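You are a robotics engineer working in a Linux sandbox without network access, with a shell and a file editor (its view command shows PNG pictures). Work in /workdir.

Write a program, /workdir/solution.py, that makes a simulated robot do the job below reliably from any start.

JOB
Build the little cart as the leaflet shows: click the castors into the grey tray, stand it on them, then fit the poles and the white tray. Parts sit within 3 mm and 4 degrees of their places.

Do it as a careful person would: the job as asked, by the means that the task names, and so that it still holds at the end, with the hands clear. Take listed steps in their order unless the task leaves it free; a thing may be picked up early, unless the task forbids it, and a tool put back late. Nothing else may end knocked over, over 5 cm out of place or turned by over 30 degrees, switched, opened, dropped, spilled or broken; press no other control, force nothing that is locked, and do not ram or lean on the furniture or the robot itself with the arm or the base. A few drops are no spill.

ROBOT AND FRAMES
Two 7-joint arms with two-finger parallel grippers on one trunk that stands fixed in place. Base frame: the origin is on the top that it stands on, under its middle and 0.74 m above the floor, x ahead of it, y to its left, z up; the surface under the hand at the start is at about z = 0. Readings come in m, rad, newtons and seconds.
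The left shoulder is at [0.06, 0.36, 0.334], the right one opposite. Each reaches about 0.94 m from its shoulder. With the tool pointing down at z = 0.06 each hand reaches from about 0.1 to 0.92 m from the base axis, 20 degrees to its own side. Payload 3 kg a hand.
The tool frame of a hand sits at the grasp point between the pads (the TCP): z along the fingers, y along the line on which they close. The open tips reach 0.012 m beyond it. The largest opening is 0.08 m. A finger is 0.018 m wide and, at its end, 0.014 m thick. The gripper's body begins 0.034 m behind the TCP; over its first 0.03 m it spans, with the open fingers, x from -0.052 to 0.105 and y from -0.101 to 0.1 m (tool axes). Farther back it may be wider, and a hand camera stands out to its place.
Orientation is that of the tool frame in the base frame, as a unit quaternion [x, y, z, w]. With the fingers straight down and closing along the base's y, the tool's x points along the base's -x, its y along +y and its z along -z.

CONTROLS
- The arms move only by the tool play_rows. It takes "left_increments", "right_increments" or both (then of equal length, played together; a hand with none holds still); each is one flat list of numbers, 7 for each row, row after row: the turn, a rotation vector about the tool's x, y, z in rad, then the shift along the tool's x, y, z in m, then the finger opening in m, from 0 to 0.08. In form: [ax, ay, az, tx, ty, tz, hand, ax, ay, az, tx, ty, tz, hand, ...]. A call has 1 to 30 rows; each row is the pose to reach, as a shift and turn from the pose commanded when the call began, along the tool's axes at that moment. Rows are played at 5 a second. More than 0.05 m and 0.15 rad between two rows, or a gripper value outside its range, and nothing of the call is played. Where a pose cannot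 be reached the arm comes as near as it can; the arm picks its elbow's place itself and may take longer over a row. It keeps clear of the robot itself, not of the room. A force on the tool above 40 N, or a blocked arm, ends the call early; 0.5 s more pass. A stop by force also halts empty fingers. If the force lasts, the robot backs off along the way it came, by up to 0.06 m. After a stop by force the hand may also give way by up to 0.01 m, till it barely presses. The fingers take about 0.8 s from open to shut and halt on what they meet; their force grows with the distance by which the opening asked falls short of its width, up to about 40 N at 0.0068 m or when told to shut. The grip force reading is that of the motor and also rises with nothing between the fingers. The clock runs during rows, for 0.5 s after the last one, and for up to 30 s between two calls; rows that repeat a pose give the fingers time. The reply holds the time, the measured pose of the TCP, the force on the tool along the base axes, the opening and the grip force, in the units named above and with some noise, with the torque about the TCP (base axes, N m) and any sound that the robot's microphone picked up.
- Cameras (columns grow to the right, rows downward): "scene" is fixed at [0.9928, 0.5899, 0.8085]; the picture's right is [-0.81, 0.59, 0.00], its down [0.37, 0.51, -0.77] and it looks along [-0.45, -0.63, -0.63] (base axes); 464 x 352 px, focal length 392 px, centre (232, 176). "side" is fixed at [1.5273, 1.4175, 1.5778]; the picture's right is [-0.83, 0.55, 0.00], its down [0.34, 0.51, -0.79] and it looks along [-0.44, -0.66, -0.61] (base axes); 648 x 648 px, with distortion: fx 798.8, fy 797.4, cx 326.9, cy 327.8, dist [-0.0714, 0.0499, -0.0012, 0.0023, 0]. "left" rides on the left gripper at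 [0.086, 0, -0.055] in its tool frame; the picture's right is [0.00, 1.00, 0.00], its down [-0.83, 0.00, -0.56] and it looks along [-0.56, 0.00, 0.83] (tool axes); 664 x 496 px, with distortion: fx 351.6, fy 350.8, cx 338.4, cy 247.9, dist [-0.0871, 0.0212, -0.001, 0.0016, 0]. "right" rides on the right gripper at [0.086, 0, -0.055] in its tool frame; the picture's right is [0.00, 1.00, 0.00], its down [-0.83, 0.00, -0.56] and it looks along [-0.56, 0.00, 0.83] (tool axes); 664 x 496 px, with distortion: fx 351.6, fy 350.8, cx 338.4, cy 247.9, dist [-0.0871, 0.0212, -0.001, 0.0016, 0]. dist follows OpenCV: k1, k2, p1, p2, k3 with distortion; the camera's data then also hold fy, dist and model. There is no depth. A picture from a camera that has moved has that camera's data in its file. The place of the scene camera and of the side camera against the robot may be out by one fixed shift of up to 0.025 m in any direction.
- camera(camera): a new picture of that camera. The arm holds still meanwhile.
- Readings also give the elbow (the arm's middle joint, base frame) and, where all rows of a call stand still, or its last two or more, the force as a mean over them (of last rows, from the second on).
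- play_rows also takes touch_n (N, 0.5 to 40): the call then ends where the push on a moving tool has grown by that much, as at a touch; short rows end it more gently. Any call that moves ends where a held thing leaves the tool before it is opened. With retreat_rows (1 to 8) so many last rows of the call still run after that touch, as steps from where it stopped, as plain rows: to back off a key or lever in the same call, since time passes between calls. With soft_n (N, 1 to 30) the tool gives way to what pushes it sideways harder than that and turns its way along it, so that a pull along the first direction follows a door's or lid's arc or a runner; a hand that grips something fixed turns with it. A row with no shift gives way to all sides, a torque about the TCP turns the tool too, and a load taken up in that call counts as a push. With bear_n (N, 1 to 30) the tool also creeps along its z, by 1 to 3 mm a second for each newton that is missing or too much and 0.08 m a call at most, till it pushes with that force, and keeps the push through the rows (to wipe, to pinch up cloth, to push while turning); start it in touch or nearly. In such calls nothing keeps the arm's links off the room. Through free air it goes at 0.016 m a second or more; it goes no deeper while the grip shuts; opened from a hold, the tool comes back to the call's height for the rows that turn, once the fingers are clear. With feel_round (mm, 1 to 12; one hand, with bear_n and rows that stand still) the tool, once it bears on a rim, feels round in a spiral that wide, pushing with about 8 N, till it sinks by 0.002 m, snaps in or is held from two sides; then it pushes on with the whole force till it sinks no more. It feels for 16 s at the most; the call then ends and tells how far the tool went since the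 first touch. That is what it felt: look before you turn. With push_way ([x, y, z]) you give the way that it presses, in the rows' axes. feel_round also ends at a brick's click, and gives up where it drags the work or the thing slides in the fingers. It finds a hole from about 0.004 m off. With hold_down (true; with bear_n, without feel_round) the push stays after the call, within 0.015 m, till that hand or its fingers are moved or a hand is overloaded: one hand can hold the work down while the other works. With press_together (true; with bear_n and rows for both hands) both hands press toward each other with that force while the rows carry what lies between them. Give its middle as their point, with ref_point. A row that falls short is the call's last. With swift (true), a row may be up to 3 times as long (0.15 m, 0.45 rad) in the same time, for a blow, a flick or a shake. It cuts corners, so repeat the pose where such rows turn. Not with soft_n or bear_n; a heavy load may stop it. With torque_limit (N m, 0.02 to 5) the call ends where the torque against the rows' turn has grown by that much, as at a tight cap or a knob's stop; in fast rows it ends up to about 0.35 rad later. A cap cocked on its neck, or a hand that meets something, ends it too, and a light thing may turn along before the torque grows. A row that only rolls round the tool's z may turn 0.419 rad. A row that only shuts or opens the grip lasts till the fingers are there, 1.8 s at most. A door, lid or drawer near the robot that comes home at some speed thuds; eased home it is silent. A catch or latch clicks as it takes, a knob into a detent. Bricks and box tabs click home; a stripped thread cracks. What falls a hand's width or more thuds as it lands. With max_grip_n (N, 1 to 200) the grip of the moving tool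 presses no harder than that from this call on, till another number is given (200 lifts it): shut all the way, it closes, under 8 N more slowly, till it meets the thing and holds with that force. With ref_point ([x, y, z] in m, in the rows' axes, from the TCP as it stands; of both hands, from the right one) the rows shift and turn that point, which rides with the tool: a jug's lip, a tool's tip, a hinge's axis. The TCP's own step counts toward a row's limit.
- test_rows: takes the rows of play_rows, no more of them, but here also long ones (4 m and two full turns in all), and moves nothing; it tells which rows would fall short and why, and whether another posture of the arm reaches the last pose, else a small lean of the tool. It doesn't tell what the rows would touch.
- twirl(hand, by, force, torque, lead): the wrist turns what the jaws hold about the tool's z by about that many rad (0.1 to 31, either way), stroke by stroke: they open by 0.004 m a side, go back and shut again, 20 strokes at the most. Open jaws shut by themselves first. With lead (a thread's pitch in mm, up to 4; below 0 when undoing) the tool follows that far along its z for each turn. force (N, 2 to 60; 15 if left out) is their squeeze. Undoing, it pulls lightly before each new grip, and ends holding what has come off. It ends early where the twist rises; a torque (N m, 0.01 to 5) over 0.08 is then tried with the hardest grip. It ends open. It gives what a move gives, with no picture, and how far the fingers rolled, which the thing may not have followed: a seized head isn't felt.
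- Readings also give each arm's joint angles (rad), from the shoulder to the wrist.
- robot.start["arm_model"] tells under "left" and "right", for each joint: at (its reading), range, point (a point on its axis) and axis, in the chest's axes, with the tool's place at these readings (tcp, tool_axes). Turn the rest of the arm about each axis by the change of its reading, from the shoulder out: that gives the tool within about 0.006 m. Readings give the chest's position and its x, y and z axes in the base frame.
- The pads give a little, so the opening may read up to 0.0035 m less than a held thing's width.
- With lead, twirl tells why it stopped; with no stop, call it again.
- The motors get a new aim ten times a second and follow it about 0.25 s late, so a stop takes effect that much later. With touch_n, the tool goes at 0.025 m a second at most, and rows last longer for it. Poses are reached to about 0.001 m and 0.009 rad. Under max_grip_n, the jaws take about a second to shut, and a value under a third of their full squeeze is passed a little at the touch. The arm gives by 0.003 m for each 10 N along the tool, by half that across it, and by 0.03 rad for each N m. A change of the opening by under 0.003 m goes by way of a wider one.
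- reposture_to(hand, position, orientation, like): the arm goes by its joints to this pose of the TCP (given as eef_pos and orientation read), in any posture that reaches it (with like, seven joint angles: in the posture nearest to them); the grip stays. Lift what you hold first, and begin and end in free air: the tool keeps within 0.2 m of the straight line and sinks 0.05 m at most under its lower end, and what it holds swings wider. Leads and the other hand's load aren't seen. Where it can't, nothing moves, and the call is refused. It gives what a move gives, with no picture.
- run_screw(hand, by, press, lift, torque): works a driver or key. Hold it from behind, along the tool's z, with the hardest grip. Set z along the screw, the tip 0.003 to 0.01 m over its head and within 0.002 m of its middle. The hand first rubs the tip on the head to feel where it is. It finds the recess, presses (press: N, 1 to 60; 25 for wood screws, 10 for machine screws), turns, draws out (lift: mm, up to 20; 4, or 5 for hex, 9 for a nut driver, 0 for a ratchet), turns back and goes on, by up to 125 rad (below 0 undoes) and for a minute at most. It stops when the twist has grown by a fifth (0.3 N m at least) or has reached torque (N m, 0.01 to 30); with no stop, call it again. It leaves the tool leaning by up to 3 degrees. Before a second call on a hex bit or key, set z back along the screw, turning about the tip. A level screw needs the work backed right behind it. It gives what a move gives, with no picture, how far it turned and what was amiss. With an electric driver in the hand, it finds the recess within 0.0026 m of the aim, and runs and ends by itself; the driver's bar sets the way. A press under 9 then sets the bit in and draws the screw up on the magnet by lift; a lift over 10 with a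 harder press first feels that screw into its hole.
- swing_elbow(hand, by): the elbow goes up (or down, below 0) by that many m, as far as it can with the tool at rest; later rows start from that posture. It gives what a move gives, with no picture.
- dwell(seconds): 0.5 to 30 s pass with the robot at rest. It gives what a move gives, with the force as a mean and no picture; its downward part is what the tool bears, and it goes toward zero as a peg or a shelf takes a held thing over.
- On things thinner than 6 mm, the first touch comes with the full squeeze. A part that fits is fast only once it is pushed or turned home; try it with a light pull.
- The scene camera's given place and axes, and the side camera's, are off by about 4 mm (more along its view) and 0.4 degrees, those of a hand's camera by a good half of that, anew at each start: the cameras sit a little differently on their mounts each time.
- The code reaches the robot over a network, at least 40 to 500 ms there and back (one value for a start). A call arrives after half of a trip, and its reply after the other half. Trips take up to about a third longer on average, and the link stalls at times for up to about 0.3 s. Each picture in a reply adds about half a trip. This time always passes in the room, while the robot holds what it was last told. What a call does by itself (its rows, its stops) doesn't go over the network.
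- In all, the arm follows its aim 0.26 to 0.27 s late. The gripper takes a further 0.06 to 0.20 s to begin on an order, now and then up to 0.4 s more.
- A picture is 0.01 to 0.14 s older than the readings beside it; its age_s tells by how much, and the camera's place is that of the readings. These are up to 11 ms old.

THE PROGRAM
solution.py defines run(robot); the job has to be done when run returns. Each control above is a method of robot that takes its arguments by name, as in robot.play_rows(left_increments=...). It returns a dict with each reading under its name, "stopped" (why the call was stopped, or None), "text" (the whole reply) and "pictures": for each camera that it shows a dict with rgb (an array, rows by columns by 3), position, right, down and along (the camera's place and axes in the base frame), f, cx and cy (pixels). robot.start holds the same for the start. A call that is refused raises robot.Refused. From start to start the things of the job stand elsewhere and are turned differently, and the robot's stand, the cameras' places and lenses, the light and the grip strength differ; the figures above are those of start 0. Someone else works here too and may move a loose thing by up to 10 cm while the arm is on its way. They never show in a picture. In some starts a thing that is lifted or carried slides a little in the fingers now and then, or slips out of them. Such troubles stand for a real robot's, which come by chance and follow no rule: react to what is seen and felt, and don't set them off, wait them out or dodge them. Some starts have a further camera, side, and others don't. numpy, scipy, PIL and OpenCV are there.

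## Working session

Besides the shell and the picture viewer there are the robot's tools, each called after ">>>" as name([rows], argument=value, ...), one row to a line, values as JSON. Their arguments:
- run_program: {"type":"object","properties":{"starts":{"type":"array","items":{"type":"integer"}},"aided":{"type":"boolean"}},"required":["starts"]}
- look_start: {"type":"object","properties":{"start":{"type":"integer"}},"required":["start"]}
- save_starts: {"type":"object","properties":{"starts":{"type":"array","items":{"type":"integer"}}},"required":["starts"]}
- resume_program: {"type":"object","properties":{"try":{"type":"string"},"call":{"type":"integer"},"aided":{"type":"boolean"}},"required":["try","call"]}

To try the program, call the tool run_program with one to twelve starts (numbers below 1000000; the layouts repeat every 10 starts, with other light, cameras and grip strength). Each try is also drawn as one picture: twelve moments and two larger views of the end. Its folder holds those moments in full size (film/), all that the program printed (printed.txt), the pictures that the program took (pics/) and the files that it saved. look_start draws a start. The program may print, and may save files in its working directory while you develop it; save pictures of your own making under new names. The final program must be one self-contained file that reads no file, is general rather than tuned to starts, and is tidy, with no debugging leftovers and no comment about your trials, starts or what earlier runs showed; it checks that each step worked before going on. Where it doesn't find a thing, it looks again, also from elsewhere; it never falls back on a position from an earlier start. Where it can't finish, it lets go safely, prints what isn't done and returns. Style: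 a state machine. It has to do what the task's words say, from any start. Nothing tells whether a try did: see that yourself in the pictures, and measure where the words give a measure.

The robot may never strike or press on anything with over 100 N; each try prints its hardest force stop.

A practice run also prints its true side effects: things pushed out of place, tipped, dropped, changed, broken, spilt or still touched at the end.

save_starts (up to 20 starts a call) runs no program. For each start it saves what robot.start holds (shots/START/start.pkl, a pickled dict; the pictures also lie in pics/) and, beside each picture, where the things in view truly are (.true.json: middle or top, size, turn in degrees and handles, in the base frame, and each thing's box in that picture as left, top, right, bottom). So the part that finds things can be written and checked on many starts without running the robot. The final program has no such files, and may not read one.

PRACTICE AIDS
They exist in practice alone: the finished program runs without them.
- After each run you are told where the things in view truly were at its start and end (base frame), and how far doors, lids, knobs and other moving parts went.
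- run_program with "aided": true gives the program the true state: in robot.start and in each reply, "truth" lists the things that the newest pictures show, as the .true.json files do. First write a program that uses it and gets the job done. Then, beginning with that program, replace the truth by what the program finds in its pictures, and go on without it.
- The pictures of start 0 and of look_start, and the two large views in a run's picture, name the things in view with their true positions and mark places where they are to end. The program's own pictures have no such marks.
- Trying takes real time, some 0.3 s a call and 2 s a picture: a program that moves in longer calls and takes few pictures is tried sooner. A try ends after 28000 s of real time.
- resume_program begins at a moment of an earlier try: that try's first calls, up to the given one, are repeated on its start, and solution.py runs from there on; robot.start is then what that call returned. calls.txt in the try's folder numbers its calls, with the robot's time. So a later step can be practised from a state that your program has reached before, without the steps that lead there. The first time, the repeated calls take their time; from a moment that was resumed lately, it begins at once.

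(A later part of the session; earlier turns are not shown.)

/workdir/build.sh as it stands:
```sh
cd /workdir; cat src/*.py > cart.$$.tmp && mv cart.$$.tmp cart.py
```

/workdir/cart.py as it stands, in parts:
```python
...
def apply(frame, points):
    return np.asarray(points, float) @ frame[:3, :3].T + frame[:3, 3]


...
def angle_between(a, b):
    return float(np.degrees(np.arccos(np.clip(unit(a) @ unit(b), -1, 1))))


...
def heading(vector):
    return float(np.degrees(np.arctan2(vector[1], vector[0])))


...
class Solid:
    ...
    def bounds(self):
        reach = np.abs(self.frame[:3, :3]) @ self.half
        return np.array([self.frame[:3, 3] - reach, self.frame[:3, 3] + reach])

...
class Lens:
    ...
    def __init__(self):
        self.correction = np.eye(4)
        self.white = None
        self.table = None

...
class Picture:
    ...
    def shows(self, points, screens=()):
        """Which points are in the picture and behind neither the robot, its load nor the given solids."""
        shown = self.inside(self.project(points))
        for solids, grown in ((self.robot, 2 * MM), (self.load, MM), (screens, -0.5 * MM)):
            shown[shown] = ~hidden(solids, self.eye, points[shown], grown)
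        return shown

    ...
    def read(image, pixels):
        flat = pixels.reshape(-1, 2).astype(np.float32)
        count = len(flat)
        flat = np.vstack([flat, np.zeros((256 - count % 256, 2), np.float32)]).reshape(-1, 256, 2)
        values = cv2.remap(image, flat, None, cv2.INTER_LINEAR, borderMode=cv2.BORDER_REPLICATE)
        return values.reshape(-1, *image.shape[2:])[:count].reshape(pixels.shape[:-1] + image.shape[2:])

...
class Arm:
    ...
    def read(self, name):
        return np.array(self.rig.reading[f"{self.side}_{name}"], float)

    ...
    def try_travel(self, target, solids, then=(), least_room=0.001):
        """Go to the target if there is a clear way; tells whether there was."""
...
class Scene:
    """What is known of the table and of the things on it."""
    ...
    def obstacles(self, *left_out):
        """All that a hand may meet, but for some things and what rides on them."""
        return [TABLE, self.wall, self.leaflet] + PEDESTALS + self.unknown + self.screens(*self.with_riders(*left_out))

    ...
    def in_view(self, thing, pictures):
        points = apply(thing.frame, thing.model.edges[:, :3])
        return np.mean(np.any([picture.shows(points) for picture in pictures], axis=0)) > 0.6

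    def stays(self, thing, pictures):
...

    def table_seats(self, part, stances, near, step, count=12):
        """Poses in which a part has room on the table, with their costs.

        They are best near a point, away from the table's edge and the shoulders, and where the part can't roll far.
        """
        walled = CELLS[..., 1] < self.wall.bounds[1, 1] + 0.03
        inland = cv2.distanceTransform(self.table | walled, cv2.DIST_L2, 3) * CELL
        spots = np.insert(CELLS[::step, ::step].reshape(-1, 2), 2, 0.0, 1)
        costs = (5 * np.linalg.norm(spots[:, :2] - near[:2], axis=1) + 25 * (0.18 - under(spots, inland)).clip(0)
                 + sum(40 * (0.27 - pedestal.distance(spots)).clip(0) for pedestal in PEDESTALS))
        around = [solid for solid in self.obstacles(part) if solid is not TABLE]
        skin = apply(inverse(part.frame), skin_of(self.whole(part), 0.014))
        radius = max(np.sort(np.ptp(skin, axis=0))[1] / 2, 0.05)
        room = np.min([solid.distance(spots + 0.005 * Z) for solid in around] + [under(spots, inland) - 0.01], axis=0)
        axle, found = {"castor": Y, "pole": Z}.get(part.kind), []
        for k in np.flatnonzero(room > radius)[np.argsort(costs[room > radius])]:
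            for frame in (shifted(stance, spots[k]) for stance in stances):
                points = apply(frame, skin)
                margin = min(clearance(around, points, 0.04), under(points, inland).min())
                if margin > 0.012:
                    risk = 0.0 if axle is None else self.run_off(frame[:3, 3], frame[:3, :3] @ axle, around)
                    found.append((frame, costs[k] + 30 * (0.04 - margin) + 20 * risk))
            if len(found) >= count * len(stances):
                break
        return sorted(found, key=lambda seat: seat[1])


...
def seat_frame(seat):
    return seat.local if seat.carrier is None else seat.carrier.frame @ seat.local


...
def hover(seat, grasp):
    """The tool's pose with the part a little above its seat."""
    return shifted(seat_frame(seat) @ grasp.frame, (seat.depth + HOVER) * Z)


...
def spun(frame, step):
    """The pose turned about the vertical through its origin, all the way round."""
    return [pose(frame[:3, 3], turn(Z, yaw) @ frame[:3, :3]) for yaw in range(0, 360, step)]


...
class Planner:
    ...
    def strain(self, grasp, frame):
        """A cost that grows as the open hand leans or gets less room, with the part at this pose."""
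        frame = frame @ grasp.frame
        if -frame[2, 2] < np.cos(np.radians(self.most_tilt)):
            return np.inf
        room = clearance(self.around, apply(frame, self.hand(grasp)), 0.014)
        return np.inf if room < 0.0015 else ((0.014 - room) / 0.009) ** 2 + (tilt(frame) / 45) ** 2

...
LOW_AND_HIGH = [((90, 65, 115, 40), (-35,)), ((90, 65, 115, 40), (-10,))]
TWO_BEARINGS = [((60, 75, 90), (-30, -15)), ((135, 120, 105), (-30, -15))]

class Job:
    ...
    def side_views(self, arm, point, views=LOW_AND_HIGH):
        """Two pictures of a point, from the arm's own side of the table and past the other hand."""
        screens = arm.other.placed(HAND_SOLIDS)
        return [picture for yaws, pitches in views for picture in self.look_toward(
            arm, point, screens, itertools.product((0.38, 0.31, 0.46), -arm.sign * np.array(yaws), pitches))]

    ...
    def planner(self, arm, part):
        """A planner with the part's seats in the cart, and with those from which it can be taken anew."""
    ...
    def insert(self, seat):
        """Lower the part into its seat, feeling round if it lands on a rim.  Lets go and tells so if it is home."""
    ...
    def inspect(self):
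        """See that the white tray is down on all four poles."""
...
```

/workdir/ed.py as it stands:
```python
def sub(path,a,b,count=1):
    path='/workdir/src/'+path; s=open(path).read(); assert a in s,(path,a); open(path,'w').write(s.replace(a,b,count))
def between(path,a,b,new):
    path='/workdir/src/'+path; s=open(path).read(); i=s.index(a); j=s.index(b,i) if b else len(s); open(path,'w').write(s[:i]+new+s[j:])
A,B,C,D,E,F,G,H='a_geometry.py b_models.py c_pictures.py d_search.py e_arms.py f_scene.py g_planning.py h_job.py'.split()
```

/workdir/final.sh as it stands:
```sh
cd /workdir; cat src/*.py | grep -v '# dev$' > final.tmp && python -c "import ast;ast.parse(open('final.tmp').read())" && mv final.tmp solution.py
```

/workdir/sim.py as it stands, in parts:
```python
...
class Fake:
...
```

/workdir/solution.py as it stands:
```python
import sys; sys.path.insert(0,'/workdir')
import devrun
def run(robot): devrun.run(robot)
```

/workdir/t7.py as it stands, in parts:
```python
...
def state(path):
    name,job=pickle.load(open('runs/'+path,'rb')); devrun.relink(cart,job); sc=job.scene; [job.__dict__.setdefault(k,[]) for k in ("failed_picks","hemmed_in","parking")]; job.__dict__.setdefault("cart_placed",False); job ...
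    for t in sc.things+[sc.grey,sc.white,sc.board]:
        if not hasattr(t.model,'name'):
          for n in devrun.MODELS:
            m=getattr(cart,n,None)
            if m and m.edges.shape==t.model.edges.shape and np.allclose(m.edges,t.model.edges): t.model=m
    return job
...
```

View /workdir/v/a.png

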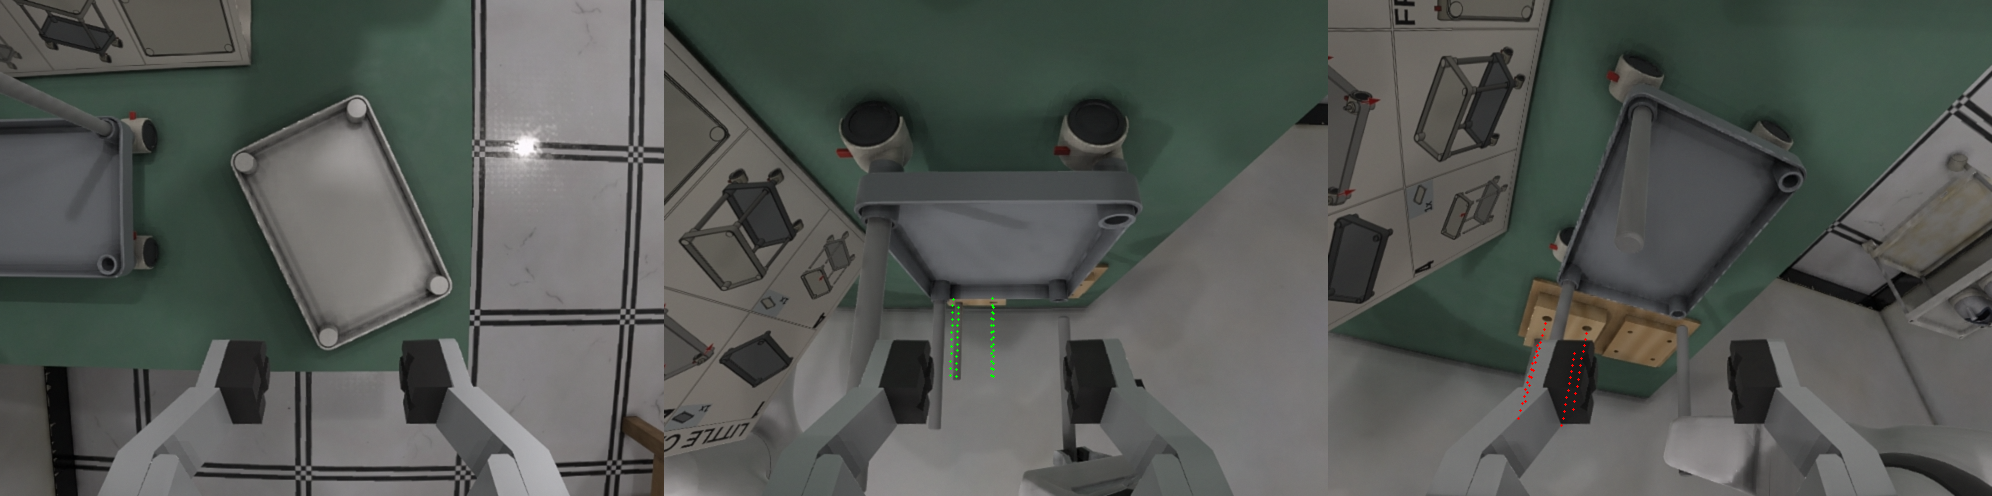

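```bash
cd /workdir; cat > /tmp/e.py <<'E'
import sys; sys.path.insert(0,'/workdir')
from ed import *
sub(H,'''TWO_BEARINGS = [((60, 75, 90), (-30, -15)), ((135, 120, 105), (-30, -15))]''','''TWO_BEARINGS = [((60, 40, 75, 20), (-30, -15, -45)), ((135, 120, 150, 105, 90), (-30, -15, -45))]''')
sub(F,'''        points = apply(thing.frame, thing.model.edges[:, :3])
        return np.mean(np.any([picture.shows(points) for picture in pictures], axis=0)) > 0.6
''','''        """Whether most of a thing shows in the pictures that look down on it."""
        points = apply(thing.frame, thing.model.edges[:, :3])
        steep = [picture for picture in pictures if angle_between(picture.eye - thing.centre, Z) < 62]
        return np.mean(np.any([picture.shows(points) for picture in steep], axis=0)) > 0.6
''')
E
python /tmp/e.py; sh build.sh; grep -n "in_view" src/*.py; python -c "
import numpy as np; print(np.mean(np.any([],axis=0))>0.6)"; grep -l "tilts [0-9]* [4-9][0-9] (0.03, 0.016" runs/0[34]*/trace.txt | tr '\n' ' '
```

```text
src/f_scene.py:153:    def in_view(self, thing, pictures):
src/f_scene.py:162:            thing.holder or not self.in_view(thing, pictures) or self.confirm(thing, pictures))
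src/f_scene.py:167:                       or thing.holder or thing.carrier is self.grey or not self.in_view(thing, pictures)]
src/f_scene.py:194:        parts = [part for part in parts if self.in_view(part, pictures)
False
runs/033_start14/trace.txt runs/040_start58/trace.txt runs/041_start69/trace.txt runs/041_start77/trace.txt runs/042_start85/trace.txt runs/044_start90/trace.txt runs/047_start104/trace.txt runs/047_start105/trace.txt runs/047_start109/trace.txt 
```

```bash
cd /workdir; cat > t87.py <<'E'
from sim import *
import types
# side views chosen for a pole held aslant, at every free socket and every turn that the planner would allow
for run in sys.argv[1:]:
    tr=open(f'runs/{run}/trace.txt').read()
    for m in list(re.finditer(r'tilts \d+ [4-9]\d \(0.03, 0.016[^=]*== place call (\d+)',tr))[:1]:
        c=m.group(1); out=[]
        job=state(f'{run}/state{c}.pkl'); pl=job.planner(job.part.holder,job.part); n=len(pl.tiers[0])
        for k in range(-1,n):
            job=state(f'{run}/state{c}.pkl'); job.__dict__.setdefault('laid',[]); f=Fake(job); part=job.part; arm=job.use(part.holder)
            pl=job.planner(arm,part); seat=job.seat if k<0 else pl.tiers[0][k]
            if not np.isfinite(pl.strain(job.grasp,seat_frame(seat))): continue
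            if not arm.try_travel(hover(seat,job.grasp),job.scene.obstacles(),[seat_frame(seat)@job.grasp.frame]): continue
            o=arm.other; o.look=lambda o=o: types.SimpleNamespace(eye=apply(o.tool,CAMERA_AT))
            point=seat_frame(seat)[:3,3]-0.04*Z
            P=job.side_views(o,point,TWO_BEARINGS)
            out.append([round(heading(point-p.eye)) for p in P])
        print(run,c,out,flush=True)
E
time python t87.py 040_start58 041_start69 041_start77 042_start85 044_start90 047_start104 047_start105 047_start109; grep -A14 "tilts [0-9]* [4-9][0-9] (0.03, 0.016" runs/047_start105/trace.txt runs/047_start109/trace.txt | cut -c1-170 | grep -v "fit pole"
```

```text
runs/047_start105/trace.txt:plan right pole [ 0.4849 -0.0102  0.0828] tilts 23 60 (0.03, 0.016, 2.0, False) [0.4027 0.0529 0.1553]
runs/047_start105/trace.txt-== place call 233 pic 61 t 585 real 614 cpu 57
runs/047_start105/trace.txt-    hold 1 0.73 [-0.4  0.6  3.1] 3.2 [0.2 0.4 0.4]
runs/047_start105/trace.txt-    hold 5 0.73 [-0.5  0.6  3.2] 3.2 [0.1 0.5 0.4]
runs/047_start105/trace.txt-    hold 75 0.73 [-0.3  0.6  3.3] 4.8 [0.2 0.5 0.3]
runs/047_start105/trace.txt-    fit grey tray pic63 [0.81] moved 1.0 0.0 -> [479.15 -69.91  89.09] yaw 89.62 z [ 0.0003 -0.0003  1.    ]
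runs/047_start105/trace.txt-  miss [ 0.5  0.1 28.3]
runs/047_start105/trace.txt-  [242] play_ r 611.6 {'touch_n': 6.0} stopped in row 16 (right hand): the force on the tool changed by as mu [0.4026, 0.0453, 0.2303] F [0.1,
runs/047_start105/trace.txt-  high 0.7 False [ 0.1 -0.1  1.7]
runs/047_start105/trace.txt-== fetch_pole call 244 pic 64 t 615 real 650 cpu 64
runs/047_start105/trace.txt-plan right pole [ 0.394  -0.3628  0.1003] tilts 0 0 (0.036, 0.016, 0.0, False) [ 0.5564 -0.1934  0.155 ]
--
runs/047_start109/trace.txt:plan right pole [ 0.4003 -0.5522  0.0087] tilts 30 60 (0.03, 0.016, 2.0, False) [ 0.6896 -0.1562  0.1554]
runs/047_start109/trace.txt-== place call 508 pic 135 t 1169 real 1110 cpu 115
runs/047_start109/trace.txt-    hold 1 0.8 [-0.1 -0.3  0. ] 0.3 [ 0.3  0.2 -1.6]
runs/047_start109/trace.txt-    hold 5 0.8 [-0.1 -0.3  0. ] 0.4 [ 0.3  0.2 -1.6]
runs/047_start109/trace.txt-    fit grey tray pic137 [0.64, 0.64] moved 1.7 0.0 -> [561.   -89.31  87.84] yaw -59.70 z [-0.0001 -0.0003  1.    ]
runs/047_start109/trace.txt-  miss [-0.2 -0.3 29.2]
runs/047_start109/trace.txt-  high -0.3 False [-0.7  0.   4.2]
runs/047_start109/trace.txt-== fetch_white_tray call 519 pic 138 t 1196 real 1139 cpu 117
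runs/047_start109/trace.txt-plan left white tray [0.5133 0.2472 0.0407] tilts 0 0 (0.036, 0.0035, 0.0, False) [ 0.561  -0.0894  0.2648]
runs/047_start109/trace.txt-    fit white tray pic138 [0.82] moved 1.1 0.0 -> [514.2  247.72  40.54] yaw 80.05 z [0.0006 0.0023 1.    ]
runs/047_start109/trace.txt-    fit white tray pic138 [0.81] moved 0.1 0.0 -> [514.18 247.67  40.51] yaw 80.04 z [0.0005 0.0022 1.    ]Traceback (most recent call last):
  File "/workdir/t87.py", line 8, in <module>
    job=state(f'{run}/state{c}.pkl'); pl=job.planner(job.part.holder,job.part); n=len(pl.tiers[0])
                                         ~~~~~~~~~~~^^^^^^^^^^^^^^^^^^^^^^^^^^
  File "/workdir/cart.py", line 2324, in planner
    tiers[-1] = [seat for seat in tiers[-1] if not among(seat.local, self.laid)]
                                                                     ^^^^^^^^^
AttributeError: 'Job' object has no attribute 'laid'

real	0m0.889s
user	0m0.907s
sys	0m0.082s
```

```bash
cd /workdir; sed -i 's/("failed_picks","hemmed_in","parking")/("failed_picks","hemmed_in","parking","laid")/' t7.py; time python t87.py 040_start58 041_start69 041_start77 042_start85 044_start90 047_start104 047_start105 047_start109; grep -v "fit \|^  \[\|hold\|miss\|high\|axle" runs/047_start109/trace.txt | sed -n '/fetch_pole call/,$p' | cut -c1-170 | head -70
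```

```text
040_start58 261 [[60, 135], [60, 135], [60, 135], [60, 135], [60, 135], [60, 135], [75, 135], [75, 135], [75, 135], [60, 135], [60, 135], [60, 135], [20, 135], [60, 105], [60, 135], [60, 135], [60, 135]]
041_start69 483 [[-75, -135], [-60, -135], [-60, -135], [-60, -135], [-60, -135], [-60, -120], [-75, -135], [-75, -135], [-60, -135], [-60, -135], [-60, -135], [-60, -135], [-60, -135], [-40, -105], [-60, -120], [-60, -120], [-60, -120], [-60, -120], [-60, -120], [-60, -120], [-60, -120], [-60, -135], [-60, -135], [-60, -135], [-60, -135]]
041_start77 305 [[-60, -135], [-60, -135], [-60, -135], [-60, -135], [-60, -120], [-60, -120], [-60, -120], [-60, -105], [-60, -135], [-60, -135], [-60, -135], [-60, -135], [-75, -135], [-60, -135], [-60, -135], [-60, -135], [-60, -135], [-60, -120], [-60, -135]]
042_start85 330 [[-60, -135], [-60, -135]]
044_start90 326 [[-60, -135], [-60, -135], [-60, -135], [-60, -135], [-60, -135], [-60, -120], [-60, -120], [-40, -120], [-20, -135], [-20]]
047_start104 218 [[-40, -120], [-60, -135], [-60, -135], [-60, -135], [-60, -120], [-60, -105], [-40, -120], [-60, -135], [-60, -135], [-60, -135], [-60, -135]]
047_start105 233 [[-60, -135], [-60, -135], [-60, -135], [-60, -135], [-60, -120], [-60, -120], [-60, -120], [-60, -120], [-60, -135], [-60, -135], [-60, -135], [-60, -135], [-75, -135], [-60, -135], [-60, -135], [-60, -135], [-60, -135], [-60, -120], [-60, -135]]
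047_start109 508 [[-60, -105], [-60, -105], [-60, -105], [-75, -105], [-40, -105], [-60, -105], [-60, -105], [-60, -105]]
== fetch_pole call 270 pic 68 t 633 real 666 cpu 81
plan right pole [ 0.4659 -0.3629  0.1   ] tilts 0 0 (0.036, 0.016, 0.0, False) [0.4015 0.0331 0.1558]
== place call 278 pic 70 t 650 real 679 cpu 82
== fetch_pole call 285 pic 71 t 664 real 694 cpu 82
plan right pole [ 0.4657 -0.4429  0.0998] tilts 0 0 (0.036, 0.016, 0.0, False) [ 0.4025 -0.2131  0.1558]
== place call 293 pic 73 t 680 real 708 cpu 83
place: the right arm stopped: stopped in row 11 (right hand): the held thing left the tool; the commanded pose is now the measured one
== recover call 294 pic 73 t 684 real 712 cpu 83
== survey call 296 pic 73 t 687 real 714 cpu 83
== take_stock call 306 pic 77 t 708 real 730 cpu 83
    things boa@-[ 511. -403.    1.] cas@gr cas@gr cas@gr whi@-[513. 247.  41.] cas@gr gre@-[480. -90.  90.] pol@gr pol@bo pol@bo str@-[ 335. -195.   20.] str@-[ 399. -264
== seek_pole call 306 pic 77 t 708 real 731 cpu 85
pole guess [ 0.365  -0.231   0.0084] [ 0.6891 -0.7246 -0.0022] 3.1533748790920813
== fetch_pole call 325 pic 83 t 750 real 761 cpu 88
plan right pole [ 0.396  -0.363   0.0997] tilts 0 0 (0.036, 0.016, 0.0, False) [ 0.4021 -0.213   0.1559]
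fetch_pole: the pole is not where it was
== recover call 327 pic 84 t 755 real 765 cpu 89
== survey call 327 pic 84 t 755 real 765 cpu 89
== take_stock call 337 pic 88 t 778 real 783 cpu 89
    things boa@-[ 510. -403.    0.] cas@gr cas@gr cas@gr whi@-[513. 248.  41.] cas@gr gre@-[479. -89.  89.] pol@gr pol@bo pol@bo str@-[ 332. -192.   20.] str@-[ 399. -266
== seek_pole call 337 pic 88 t 778 real 784 cpu 90
pole guess [ 0.3601 -0.2259  0.009 ] [ 0.6901 -0.7237  0.0021] 3.195680020102297
== fetch_pole call 354 pic 94 t 817 real 813 cpu 93
plan right pole [ 0.3955 -0.3628  0.0993] tilts 0 0 (0.036, 0.016, 0.0, False) [ 0.4019 -0.2127  0.1555]
== place call 362 pic 96 t 832 real 827 cpu 94
== fetch_pole call 369 pic 97 t 845 real 842 cpu 94
plan right pole [ 0.3955 -0.4429  0.0992] tilts 0 0 (0.036, 0.016, 0.0, False) [0.5566 0.0331 0.1556]
== place call 377 pic 99 t 860 real 855 cpu 95
== fetch_pole call 386 pic 100 t 885 real 882 cpu 96
fetch_pole: there is no way to take a pole
== recover call 388 pic 100 t 893 real 887 cpu 96
== survey call 388 pic 100 t 893 real 887 cpu 96
== take_stock call 397 pic 104 t 911 real 902 cpu 96
    things boa@-[ 510. -403.    0.] cas@gr cas@gr cas@gr whi@-[513. 247.  40.] cas@gr gre@-[480. -90.  90.] pol@gr pol@gr pol@gr str@-[ 398. -263.   20.]
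== seek_pole call 397 pic 104 t 911 real 903 cpu 97
pole guess [ 0.3596 -0.225   0.0092] [ 0.6876 -0.7261  0.0054] 3.1502848240525516
== fetch_pole call 410 pic 110 t 946 real 931 cpu 100
== make_room call 411 pic 110 t 954 real 936 cpu 101
plan right grey tray [ 0.4799 -0.0898  0.0895] tilts 0 0 (0.036, 0.0035, 0.0, False) [ 0.56   -0.09    0.0895]
== place call 418 pic 111 t 972 real 954 cpu 102
== lay_down call 419 pic 111 t 975 real 958 cpu 102
  laid [ 0.5598 -0.0903  0.0911] [-0.0072 -0.0063  1.    ]
== survey call 422 pic 111 t 981 real 966 cpu 102
== take_stock call 436 pic 115 t 1008 real 985 cpu 102
    things boa@-[ 510. -403.    0.] cas@gr cas@gr cas@gr whi@-[513. 247.  40.] cas@gr gre@-[560. -89.  89.] pol@gr pol@gr pol@gr str@-[ 362. -244.   21.]
== seek_pole call 436 pic 115 t 1008 real 986 cpu 103
pole guess [ 0.3529 -0.2392  0.0094] [ 0.6885 -0.7252  0.006 ] 3.3931959805804195
== fetch_pole call 449 pic 121 t 1042 real 1010 cpu 106
plan right pole [ 0.3531 -0.239   0.0088] tilts 0 0 (0.03, 0.016, 1.0, True) [ 0.4   -0.55   0.008]
== place call 461 pic 123 t 1070 real 1036 cpu 111
== lay_down call 462 pic 123 t 1074 real 1040 cpu 111
  laid [ 0.4012 -0.5499  0.0062] [ 1.     -0.0015  0.0024]
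== survey call 465 pic 123 t 1080 real 1044 cpu 111
== take_stock call 475 pic 127 t 1103 real 1060 cpu 111
    things boa@-[ 510. -403.    0.] cas@gr cas@gr cas@gr whi@-[513. 247.  41.] cas@gr gre@-[560. -89.  89.] pol@gr pol@gr pol@gr str@-[ 402. -548.   21.]
== seek_pole call 475 pic 127 t 1103 real 1060 cpu 112
pole guess [ 0.3965 -0.5522  0.0084] [ 0.9999 -0.0024  0.0098] 3.774360002636487
== fetch_pole call 498 pic 133 t 1142 real 1091 cpu 115
plan right pole [ 0.4003 -0.5522  0.0087] tilts 30 60 (0.03, 0.016, 2.0, False) [ 0.6896 -0.1562  0.1554]
== place call 508 pic 135 t 1169 real 1110 cpu 115
== fetch_white_tray call 519 pic 138 t 1196 real 1139 cpu 117
plan left white tray [0.5133 0.2472 0.0407] tilts 0 0 (0.036, 0.0035, 0.0, False) [ 0.561  -0.0894  0.2648]
== place call 529 pic 140 t 1220 real 1156 cpu 117
== inspect call 539 pic 142 t 1241 real 1181 cpu 118
  gaps [0.3529 0.4208 0.4175 0.3496] [0.0006 0.0001 0.1774]
== finish call 544 pic 144 t 1253 real 1189 cpu 118
The cart is built.
real	1m35.751s
user	1m34.591s
sys	0m1.068s
```

```bash
cd /workdir; cat > t88.py <<'E'
from t7 import *
import inspect, textwrap
src=textwrap.dedent(inspect.getsource(cart.Scene.table_seats))
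alt=src.replace("self.table | walled","self.table").replace("frame[:3, :3] @ axle, around)","frame[:3, :3] @ axle, [s for s in around if s is not self.wall])")
ns=dict(vars(cart)); exec(alt,ns)
for run,c in (('047_start104',233),('047_start109',449),('044_start90',363)):
    job=state(f'{run}/state{c}.pkl'); sc=job.scene; part=job.part or sc.on(None,'pole')[0]
    print(run,'wall',sc.wall.bounds[1,1],'part',part.centre,'grey',sc.grey.centre,'white',sc.white.centre)
    for name,f in (('now',cart.Scene.table_seats),('alt',ns['table_seats'])):
        S=f(sc,part,spun(POLE_AT_REST,45),part.centre,15)
        print('  ',name,[(np.round(F[:2,3],2).tolist(),round(heading(F[:3,2]))%180,round(float(k),1)) for F,k in S[:16:2]])
E
python t88.py; grep -h "laid" -B3 runs/04*/trace.txt runs/03[3-9]*/trace.txt | grep -A3 "plan.*pole" | grep laid
```

```text
047_start104 wall -0.6909999999999998 part [ 0.5578 -0.1915  0.2034] grey [ 0.4799 -0.0682  0.0884] white [0.5117 0.3281 0.0407]
   now [([0.46, -0.25], 0, 0.8), ([0.52, -0.55], 0, 1.8), ([0.46, -0.55], 0, 1.9), ([0.4, -0.55], 0, 2.0), ([0.52, -0.61], 0, 2.1), ([0.46, -0.61], 0, 2.1), ([0.46, 0.11], 0, 2.2), ([0.4, -0.61], 0, 2.2)]
   alt [([0.46, -0.25], 0, 0.8), ([0.46, 0.11], 0, 2.2), ([0.4, -0.07], 45, 2.3), ([0.52, 0.17], 0, 2.6), ([0.4, -0.07], 135, 2.6), ([0.58, -0.07], 0, 3.2), ([0.4, -0.07], 90, 4.4), ([0.58, 0.17], 0, 4.5)]
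047_start109 wall -0.6909999999999998 part [ 0.3531 -0.239   0.0088] grey [ 0.5602 -0.0893  0.0892] white [0.5131 0.2473 0.0404]
   now [([0.4, -0.19], 45, 0.3), ([0.4, -0.19], 0, 1.0), ([0.46, -0.19], 45, 1.1), ([0.4, -0.13], 0, 1.3), ([0.46, -0.13], 0, 1.3), ([0.4, -0.13], 135, 1.5), ([0.4, -0.25], 0, 1.5), ([0.4, -0.55], 0, 1.6)]
   alt [([0.4, -0.19], 45, 0.3), ([0.4, -0.19], 0, 1.0), ([0.46, -0.19], 45, 1.1), ([0.46, -0.13], 0, 1.3), ([0.4, -0.25], 0, 1.5), ([0.46, -0.19], 0, 1.6), ([0.4, -0.13], 0, 1.6), ([0.4, -0.13], 45, 1.8)]
044_start90 wall -0.6909999999999998 part [ 0.3709 -0.1309  0.2012] grey [ 0.4812 -0.0371  0.0876] white [0.4875 0.2605 0.04  ]
   now [([0.4, -0.19], 45, 0.4), ([0.46, -0.25], 0, 0.7), ([0.4, -0.19], 0, 0.9), ([0.52, -0.19], 0, 1.1), ([0.46, -0.19], 0, 1.2), ([0.4, -0.25], 0, 1.6), ([0.52, -0.25], 0, 1.6), ([0.46, -0.19], 45, 1.6)]
   alt [([0.4, -0.19], 45, 0.4), ([0.46, -0.25], 0, 0.7), ([0.4, -0.19], 0, 0.9), ([0.52, -0.19], 0, 1.1), ([0.46, -0.19], 0, 1.2), ([0.4, -0.25], 0, 1.6), ([0.52, -0.25], 0, 1.6), ([0.46, -0.19], 45, 1.6)]
```

```bash
cd /workdir; sh build.sh; sh final.sh; python lint.py; cp solution.py /tmp/sol_v4.py; head -30 solution.py; grep -n "open(\|# dev\|pickle\|print(" solution.py
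```

```text
unused arg edges_toward eye
long 0 lines 2699
"""Build the little cart: castors into the grey tray, turn it over, poles, white tray.

The parts are found by fitting models of them to the pictures of the hand cameras.  Moves
are planned against those models, and a state machine checks each step before the next.
Lengths are in metres and angles in degrees, unless a name or a docstring says otherwise.
"""
import copy
import heapq
import itertools
from collections import namedtuple
from functools import cached_property

import cv2
import numpy as np
from scipy.spatial.transform import Rotation


class Trouble(Exception):
    """A step did not go as planned."""


# ---------------------------------------------------------------------------- geometry

X, Y, Z = np.eye(3)
MM = 0.001
DOWN = np.diag([-1.0, 1.0, -1.0])


def unit(v):
    return np.asarray(v, float) / (np.linalg.norm(v, axis=-1, keepdims=True) + 1e-12)
2169:                print(f"{state.__name__}: {trouble}")
2688:        print("The cart is built." if self.built else f"Not done: {undone}.")
2695:            print(f"finish: {trouble}")
```

>>> run_program(starts=[114,115,116,117,118,119,120,121,122,123,124,125])

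```text
start 114: the program ran to its end; ended at 482 s after 222 calls; force stops 0; side effects: none; picture: runs/048_start114/film.png
truly, at the start (base frame, m): grey cart tray middle [0.468, -0.078, 0.021], turned 91.0 degrees; cart pole middle [0.465, -0.443, 0.099], turned 0.0 degrees; cart pole middle [0.465, -0.363, 0.099], turned 0.0 degrees; cart pole middle [0.395, -0.443, 0.099], turned 0.0 degrees; cart pole middle [0.395, -0.363, 0.099], turned 0.0 degrees; white cart tray middle [0.512, 0.326, 0.021], turned 25.0 degrees; castor middle [0.615, -0.443, 0.043], turned 90.0 degrees; castor middle [0.615, -0.363, 0.043], turned 90.0 degrees; castor middle [0.535, -0.443, 0.043], turned 90.0 degrees; castor middle [0.535, -0.363, 0.043], turned 90.0 degrees; cart parts board middle [0.51, -0.403, 0.02], turned 90.0 degrees
truly, at the end (base frame, m): grey cart tray middle [0.48, -0.07, 0.068], turned -90.0 degrees; cart pole middle [0.401, -0.193, 0.155], turned 0.0 degrees; cart pole middle [0.402, 0.053, 0.155], turned 0.0 degrees; cart pole middle [0.557, -0.194, 0.155], turned 0.0 degrees; cart pole middle [0.558, 0.052, 0.155], turned 0.0 degrees; white cart tray middle [0.48, -0.07, 0.245], turned 90.0 degrees; castor middle [0.548, 0.053, 0.029], turned -91.0 degrees; castor middle [0.392, 0.053, 0.029], turned -90.0 degrees; castor middle [0.547, -0.193, 0.029], turned -90.0 degrees; castor middle [0.391, -0.193, 0.029], turned -90.0 degrees; cart parts board middle [0.51, -0.403, 0.02], turned 90.0 degrees
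The cart is built.

start 115: the program ran to its end; ended at 603 s after 254 calls; force stops 0; side effects: none; picture: runs/048_start115/film.png
truly, at the start (base frame, m): grey cart tray middle [0.459, -0.08, 0.021], turned 90.0 degrees; cart pole middle [0.465, -0.443, 0.099], turned 0.0 degrees; cart pole middle [0.465, -0.363, 0.099], turned 0.0 degrees; cart pole middle [0.395, -0.443, 0.099], turned 0.0 degrees; cart pole middle [0.395, -0.363, 0.099], turned 0.0 degrees; white cart tray middle [0.569, 0.298, 0.021], turned -114.0 degrees; castor middle [0.615, -0.443, 0.043], turned 90.0 degrees; castor middle [0.694, -0.425, 0.021], turned 179.0 degrees; castor middle [0.445, -0.504, 0.022], turned -2.0 degrees; castor middle [0.535, -0.363, 0.043], turned 90.0 degrees; cart parts board middle [0.51, -0.403, 0.02], turned 90.0 degrees; cart leaflet middle [0.185, -0.087, 0.133], turned 89.0 degrees
truly, at the end (base frame, m): grey cart tray middle [0.479, -0.07, 0.068], turned -90.0 degrees; cart pole middle [0.402, -0.194, 0.155], turned 0.0 degrees; cart pole middle [0.401, 0.052, 0.155], turned 0.0 degrees; cart pole middle [0.558, -0.193, 0.155], turned 0.0 degrees; cart pole middle [0.557, 0.053, 0.155], turned 1.0 degrees; white cart tray middle [0.48, -0.07, 0.245], turned -90.0 degrees; castor middle [0.391, 0.052, 0.029], turned -90.0 degrees; castor middle [0.392, -0.194, 0.029], turned -90.0 degrees; castor middle [0.548, -0.193, 0.029], turned -91.0 degrees; castor middle [0.547, 0.053, 0.029], turned -89.0 degrees; cart parts board middle [0.51, -0.403, 0.02], turned 90.0 degrees
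The cart is built.

start 116: the program ran to its end; ended at 664 s after 269 calls; force stops 0; side effects: none; picture: runs/048_start116/film.png
truly, at the start (base frame, m): grey cart tray middle [0.5, -0.093, 0.021], turned 90.0 degrees; cart pole middle [0.465, -0.443, 0.099], turned 0.0 degrees; cart pole middle [0.465, -0.363, 0.099], turned 0.0 degrees; cart pole middle [0.395, -0.443, 0.099], turned 0.0 degrees; cart pole middle [0.395, -0.363, 0.099], turned 0.0 degrees; white cart tray middle [0.446, 0.237, 0.021], turned 9.0 degrees; castor middle [0.615, -0.443, 0.043], turned 90.0 degrees; castor middle [0.615, -0.363, 0.043], turned 90.0 degrees; castor middle [0.365, -0.616, 0.021], turned 133.0 degrees; castor middle [0.535, -0.363, 0.043], turned 90.0 degrees; cart parts board middle [0.51, -0.403, 0.02], turned 90.0 degrees; cart leaflet middle [0.17, -0.046, 0.133], turned 90.0 degrees
truly, at the end (base frame, m): grey cart tray middle [0.476, -0.07, 0.068], turned -90.0 degrees; cart pole middle [0.399, -0.193, 0.155], turned 0.0 degrees; cart pole middle [0.398, 0.053, 0.155], turned 0.0 degrees; cart pole middle [0.555, -0.192, 0.155], turned 1.0 degrees; cart pole middle [0.554, 0.053, 0.155], turned 0.0 degrees; white cart tray middle [0.476, -0.07, 0.245], turned -90.0 degrees; castor middle [0.544, 0.053, 0.029], turned -89.0 degrees; castor middle [0.388, 0.053, 0.029], turned -90.0 degrees; castor middle [0.545, -0.192, 0.029], turned -90.0 degrees; castor middle [0.389, -0.193, 0.029], turned -90.0 degrees; cart parts board middle [0.51, -0.403, 0.02], turned 90.0 degrees
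The cart is built.

start 117: the program ran to its end; ended at 730 s after 287 calls; force stops 0; side effects: none; picture: runs/048_start117/film.png
truly, at the start (base frame, m): grey cart tray middle [0.471, -0.125, 0.021], turned 88.0 degrees; cart pole middle [0.465, -0.493, 0.099], turned 0.0 degrees; cart pole middle [0.465, -0.413, 0.099], turned 0.0 degrees; cart pole middle [0.395, -0.493, 0.099], turned 0.0 degrees; cart pole middle [0.395, -0.413, 0.099], turned 0.0 degrees; white cart tray middle [0.464, 0.212, 0.021], turned -176.0 degrees; castor middle [0.615, -0.493, 0.043], turned 90.0 degrees; castor middle [0.571, -0.332, 0.021], turned 82.0 degrees; castor middle [0.535, -0.493, 0.043], turned 90.0 degrees; castor middle [0.449, -0.553, 0.022], turned -5.0 degrees; cart parts board middle [0.51, -0.453, 0.02], turned 90.0 degrees; cart leaflet middle [0.188, -0.03, 0.133], turned 94.0 degrees
truly, at the end (base frame, m): grey cart tray middle [0.479, -0.07, 0.068], turned 90.0 degrees; cart pole middle [0.402, 0.053, 0.155], turned 0.0 degrees; cart pole middle [0.401, -0.193, 0.155], turned 0.0 degrees; cart pole middle [0.558, 0.053, 0.155], turned 0.0 degrees; cart pole middle [0.557, -0.193, 0.155], turned 0.0 degrees; white cart tray middle [0.479, -0.07, 0.245], turned 90.0 degrees; castor middle [0.567, -0.193, 0.029], turned 90.0 degrees; castor middle [0.412, 0.053, 0.029], turned 90.0 degrees; castor middle [0.411, -0.193, 0.029], turned 90.0 degrees; castor middle [0.568, 0.053, 0.029], turned 90.0 degrees; cart parts board middle [0.51, -0.453, 0.02], turned 90.0 degrees
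The cart is built.

start 118: the program ran to its end; ended at 609 s after 257 calls; force stops 0; side effects: none; picture: runs/048_start118/film.png
truly, at the start (base frame, m): grey cart tray middle [0.469, -0.074, 0.021], turned 88.0 degrees; cart pole middle [0.465, -0.443, 0.099], turned 0.0 degrees; cart pole middle [0.465, -0.363, 0.099], turned 0.0 degrees; cart pole middle [0.395, -0.443, 0.099], turned 0.0 degrees; cart pole middle [0.395, -0.363, 0.099], turned 0.0 degrees; white cart tray middle [0.573, 0.276, 0.021], turned -81.0 degrees; castor middle [0.615, -0.443, 0.043], turned 90.0 degrees; castor middle [0.615, -0.363, 0.043], turned 90.0 degrees; castor middle [0.535, -0.443, 0.043], turned 90.0 degrees; castor middle [0.559, -0.554, 0.021], turned -120.0 degrees; cart parts board middle [0.51, -0.403, 0.02], turned 90.0 degrees; cart leaflet middle [0.213, 0.02, 0.133], turned 94.0 degrees
truly, at the end (base frame, m): grey cart tray middle [0.499, -0.071, 0.068], turned -90.0 degrees; cart pole middle [0.422, 0.052, 0.155], turned 0.0 degrees; cart pole middle [0.421, -0.194, 0.155], turned 0.0 degrees; cart pole middle [0.578, 0.051, 0.155], turned 0.0 degrees; cart pole middle [0.576, -0.195, 0.155], turned 0.0 degrees; white cart tray middle [0.499, -0.071, 0.245], turned -90.0 degrees; castor middle [0.568, 0.051, 0.029], turned -90.0 degrees; castor middle [0.412, 0.052, 0.029], turned -90.0 degrees; castor middle [0.411, -0.194, 0.029], turned -91.0 degrees; castor middle [0.567, -0.195, 0.029], turned -90.0 degrees; cart parts board middle [0.51, -0.403, 0.02], turned 90.0 degrees
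The cart is built.

start 119: the program ran to its end; ended at 649 s after 286 calls; force stops 0; side effects: none; picture: runs/048_start119/film.png
truly, at the start (base frame, m): grey cart tray middle [0.474, -0.077, 0.021], turned 87.0 degrees; cart pole middle [0.465, -0.443, 0.099], turned 0.0 degrees; cart pole middle [0.465, -0.363, 0.099], turned 0.0 degrees; cart pole middle [0.395, -0.443, 0.099], turned 0.0 degrees; cart pole middle [0.395, -0.363, 0.099], turned 0.0 degrees; white cart tray middle [0.513, 0.248, 0.021], turned -100.0 degrees; castor middle [0.615, -0.443, 0.043], turned 90.0 degrees; castor middle [0.615, -0.363, 0.043], turned 90.0 degrees; castor middle [0.535, -0.443, 0.043], turned 90.0 degrees; castor middle [0.366, -0.599, 0.021], turned 131.0 degrees; cart parts board middle [0.51, -0.403, 0.02], turned 90.0 degrees
truly, at the end (base frame, m): grey cart tray middle [0.479, -0.089, 0.068], turned -90.0 degrees; cart pole middle [0.401, -0.212, 0.155], turned 0.0 degrees; cart pole middle [0.402, 0.034, 0.155], turned -1.0 degrees; cart pole middle [0.557, -0.213, 0.155], turned 0.0 degrees; cart pole middle [0.558, 0.033, 0.155], turned 0.0 degrees; white cart tray middle [0.479, -0.089, 0.245], turned -90.0 degrees; castor middle [0.548, 0.033, 0.029], turned -90.0 degrees; castor middle [0.392, 0.034, 0.029], turned -90.0 degrees; castor middle [0.391, -0.212, 0.029], turned -90.0 degrees; castor middle [0.547, -0.213, 0.029], turned -90.0 degrees; cart parts board middle [0.51, -0.403, 0.02], turned 90.0 degrees
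place: the right arm stopped: stopped (right hand): the held thing left the tool; the commanded pose is now the measured one
The cart is built.

start 120: the program ran to its end; ended at 598 s after 250 calls; force stops 0; side effects: none; picture: runs/048_start120/film.png
truly, at the start (base frame, m): grey cart tray middle [0.459, -0.073, 0.021], turned 84.0 degrees; cart pole middle [0.465, -0.443, 0.099], turned 0.0 degrees; cart pole middle [0.465, -0.363, 0.099], turned 0.0 degrees; cart pole middle [0.395, -0.443, 0.099], turned 0.0 degrees; cart pole middle [0.395, -0.363, 0.099], turned 0.0 degrees; white cart tray middle [0.488, 0.26, 0.021], turned 114.0 degrees; castor middle [0.615, -0.443, 0.043], turned 90.0 degrees; castor middle [0.615, -0.363, 0.043], turned 90.0 degrees; castor middle [0.566, -0.53, 0.021], turned -118.0 degrees; castor middle [0.535, -0.363, 0.043], turned 90.0 degrees; cart parts board middle [0.51, -0.403, 0.02], turned 90.0 degrees; cart leaflet middle [0.175, -0.068, 0.133], turned 90.0 degrees
truly, at the end (base frame, m): grey cart tray middle [0.48, -0.071, 0.068], turned -90.0 degrees; cart pole middle [0.402, -0.194, 0.155], turned 0.0 degrees; cart pole middle [0.402, 0.052, 0.155], turned 0.0 degrees; cart pole middle [0.558, -0.193, 0.155], turned 0.0 degrees; cart pole middle [0.558, 0.053, 0.155], turned 0.0 degrees; white cart tray middle [0.48, -0.07, 0.245], turned 90.0 degrees; castor middle [0.548, 0.053, 0.029], turned -90.0 degrees; castor middle [0.392, 0.052, 0.029], turned -90.0 degrees; castor middle [0.548, -0.193, 0.029], turned -90.0 degrees; castor middle [0.392, -0.194, 0.029], turned -90.0 degrees; cart parts board middle [0.51, -0.403, 0.02], turned 90.0 degrees
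The cart is built.

start 121: the program ran to its end; ended at 636 s after 297 calls; force stops 0; side effects: none; picture: runs/048_start121/film.png
truly, at the start (base frame, m): grey cart tray middle [0.5, -0.093, 0.021], turned 90.0 degrees; cart pole middle [0.465, -0.443, 0.099], turned 0.0 degrees; cart pole middle [0.465, -0.363, 0.099], turned 0.0 degrees; cart pole middle [0.395, -0.443, 0.099], turned 0.0 degrees; cart pole middle [0.395, -0.363, 0.099], turned 0.0 degrees; white cart tray middle [0.497, 0.304, 0.021], turned 136.0 degrees; castor middle [0.615, -0.443, 0.043], turned 90.0 degrees; castor middle [0.709, -0.185, 0.021], turned -6.0 degrees; castor middle [0.535, -0.443, 0.043], turned 90.0 degrees; castor middle [0.319, -0.521, 0.021], turned 83.0 degrees; cart parts board middle [0.51, -0.403, 0.02], turned 90.0 degrees
truly, at the end (base frame, m): grey cart tray middle [0.481, -0.07, 0.068], turned -91.0 degrees; cart pole middle [0.405, 0.054, 0.155], turned 0.0 degrees; cart pole middle [0.401, -0.192, 0.155], turned -1.0 degrees; cart pole middle [0.561, 0.052, 0.155], turned -1.0 degrees; cart pole middle [0.557, -0.194, 0.155], turned -1.0 degrees; white cart tray middle [0.481, -0.07, 0.245], turned 89.0 degrees; castor middle [0.395, 0.054, 0.029], turned -91.0 degrees; castor middle [0.391, -0.192, 0.029], turned -91.0 degrees; castor middle [0.551, 0.052, 0.029], turned -90.0 degrees; castor middle [0.547, -0.194, 0.029], turned -91.0 degrees; cart parts board middle [0.51, -0.403, 0.02], turned 90.0 degrees
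The cart is built.

start 122: the program ran to its end; ended at 466 s after 216 calls; force stops 0; side effects: none; picture: runs/048_start122/film.png
truly, at the start (base frame, m): grey cart tray middle [0.483, -0.058, 0.021], turned 84.0 degrees; cart pole middle [0.465, -0.443, 0.099], turned 0.0 degrees; cart pole middle [0.465, -0.363, 0.099], turned 0.0 degrees; cart pole middle [0.395, -0.443, 0.099], turned 0.0 degrees; cart pole middle [0.395, -0.363, 0.099], turned 0.0 degrees; white cart tray middle [0.567, 0.244, 0.021], turned 4.0 degrees; castor middle [0.615, -0.443, 0.043], turned 90.0 degrees; castor middle [0.615, -0.363, 0.043], turned 90.0 degrees; castor middle [0.535, -0.443, 0.043], turned 90.0 degrees; castor middle [0.535, -0.363, 0.043], turned 90.0 degrees; cart leaflet middle [0.181, -0.009, 0.133], turned 96.0 degrees; cart parts board middle [0.51, -0.403, 0.02], turned 90.0 degrees
truly, at the end (base frame, m): grey cart tray middle [0.48, -0.07, 0.068], turned -90.0 degrees; cart pole middle [0.402, -0.193, 0.155], turned 0.0 degrees; cart pole middle [0.401, 0.053, 0.155], turned 0.0 degrees; cart pole middle [0.558, -0.193, 0.155], turned 0.0 degrees; cart pole middle [0.557, 0.053, 0.155], turned 0.0 degrees; white cart tray middle [0.48, -0.07, 0.245], turned -90.0 degrees; castor middle [0.547, 0.053, 0.029], turned -90.0 degrees; castor middle [0.391, 0.053, 0.029], turned -90.0 degrees; castor middle [0.548, -0.193, 0.029], turned -91.0 degrees; castor middle [0.392, -0.193, 0.029], turned -90.0 degrees; cart parts board middle [0.51, -0.403, 0.02], turned 90.0 degrees
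The cart is built.

start 123: the program ran to its end; ended at 661 s after 280 calls; force stops 0; side effects: none; picture: runs/048_start123/film.png
truly, at the start (base frame, m): grey cart tray middle [0.489, -0.087, 0.021], turned 90.0 degrees; cart pole middle [0.465, -0.443, 0.099], turned 0.0 degrees; cart pole middle [0.465, -0.363, 0.099], turned 0.0 degrees; cart pole middle [0.395, -0.443, 0.099], turned 0.0 degrees; cart pole middle [0.395, -0.363, 0.099], turned 0.0 degrees; white cart tray middle [0.531, 0.264, 0.021], turned 124.0 degrees; castor middle [0.615, -0.443, 0.043], turned 90.0 degrees; castor middle [0.328, -0.358, 0.016], turned -99.0 degrees; castor middle [0.535, -0.443, 0.043], turned 90.0 degrees; castor middle [0.547, -0.617, 0.021], turned -146.0 degrees; cart parts board middle [0.51, -0.403, 0.02], turned 90.0 degrees; cart leaflet middle [0.161, -0.069, 0.133], turned 89.0 degrees
truly, at the end (base frame, m): grey cart tray middle [0.479, -0.09, 0.068], turned -90.0 degrees; cart pole middle [0.401, 0.033, 0.155], turned 0.0 degrees; cart pole middle [0.4, -0.213, 0.155], turned 0.0 degrees; cart pole middle [0.556, -0.213, 0.155], turned 0.0 degrees; cart pole middle [0.557, 0.033, 0.155], turned 0.0 degrees; white cart tray middle [0.478, -0.09, 0.245], turned 90.0 degrees; castor middle [0.391, 0.033, 0.029], turned -91.0 degrees; castor middle [0.39, -0.213, 0.029], turned -90.0 degrees; castor middle [0.547, 0.033, 0.029], turned -90.0 degrees; castor middle [0.546, -0.213, 0.029], turned -90.0 degrees; cart parts board middle [0.51, -0.403, 0.02], turned 90.0 degrees
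The cart is built.

start 124: the program ran to its end; ended at 538 s after 229 calls; force stops 0; side effects: none; picture: runs/048_start124/film.png
truly, at the start (base frame, m): grey cart tray middle [0.468, -0.078, 0.021], turned 91.0 degrees; cart pole middle [0.465, -0.443, 0.099], turned 0.0 degrees; cart pole middle [0.465, -0.363, 0.099], turned 0.0 degrees; cart pole middle [0.395, -0.443, 0.099], turned 0.0 degrees; cart pole middle [0.395, -0.363, 0.099], turned 0.0 degrees; white cart tray middle [0.512, 0.326, 0.021], turned 25.0 degrees; castor middle [0.615, -0.443, 0.043], turned 90.0 degrees; castor middle [0.615, -0.363, 0.043], turned 90.0 degrees; castor middle [0.535, -0.443, 0.043], turned 90.0 degrees; castor middle [0.535, -0.363, 0.043], turned 90.0 degrees; cart parts board middle [0.51, -0.403, 0.02], turned 90.0 degrees; cart leaflet middle [0.201, -0.009, 0.133], turned 91.0 degrees
truly, at the end (base frame, m): grey cart tray middle [0.479, -0.071, 0.068], turned -90.0 degrees; cart pole middle [0.401, 0.052, 0.155], turned 0.0 degrees; cart pole middle [0.401, -0.194, 0.155], turned -2.0 degrees; cart pole middle [0.557, 0.052, 0.155], turned 0.0 degrees; cart pole middle [0.557, -0.194, 0.155], turned 0.0 degrees; white cart tray middle [0.479, -0.07, 0.245], turned 90.0 degrees; castor middle [0.547, 0.052, 0.029], turned -90.0 degrees; castor middle [0.391, 0.052, 0.029], turned -90.0 degrees; castor middle [0.547, -0.194, 0.029], turned -90.0 degrees; castor middle [0.391, -0.194, 0.029], turned -90.0 degrees; cart parts board middle [0.51, -0.403, 0.02], turned 90.0 degrees
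The cart is built.

start 125: the program ran to its end; ended at 603 s after 263 calls; force stops 0; side effects: none; picture: runs/048_start125/film.png
truly, at the start (base frame, m): grey cart tray middle [0.459, -0.08, 0.021], turned 90.0 degrees; cart pole middle [0.465, -0.443, 0.099], turned 0.0 degrees; cart pole middle [0.465, -0.363, 0.099], turned 0.0 degrees; cart pole middle [0.395, -0.443, 0.099], turned 0.0 degrees; cart pole middle [0.395, -0.363, 0.099], turned 0.0 degrees; white cart tray middle [0.569, 0.298, 0.021], turned -114.0 degrees; castor middle [0.615, -0.443, 0.043], turned 90.0 degrees; castor middle [0.694, -0.425, 0.021], turned 179.0 degrees; castor middle [0.445, -0.504, 0.022], turned -2.0 degrees; castor middle [0.535, -0.363, 0.043], turned 90.0 degrees; cart parts board middle [0.51, -0.403, 0.02], turned 90.0 degrees; cart leaflet middle [0.185, -0.087, 0.133], turned 89.0 degrees
truly, at the end (base frame, m): grey cart tray middle [0.48, -0.068, 0.068], turned -90.0 degrees; cart pole middle [0.402, 0.055, 0.155], turned -1.0 degrees; cart pole middle [0.401, -0.191, 0.155], turned 0.0 degrees; cart pole middle [0.558, 0.054, 0.155], turned 0.0 degrees; cart pole middle [0.557, -0.192, 0.155], turned 0.0 degrees; white cart tray middle [0.48, -0.068, 0.245], turned -90.0 degrees; castor middle [0.392, 0.055, 0.029], turned -91.0 degrees; castor middle [0.391, -0.191, 0.029], turned -90.0 degrees; castor middle [0.547, -0.192, 0.029], turned -91.0 degrees; castor middle [0.548, 0.054, 0.029], turned -90.0 degrees; cart parts board middle [0.51, -0.403, 0.02], turned 90.0 degrees
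The cart is built.
```

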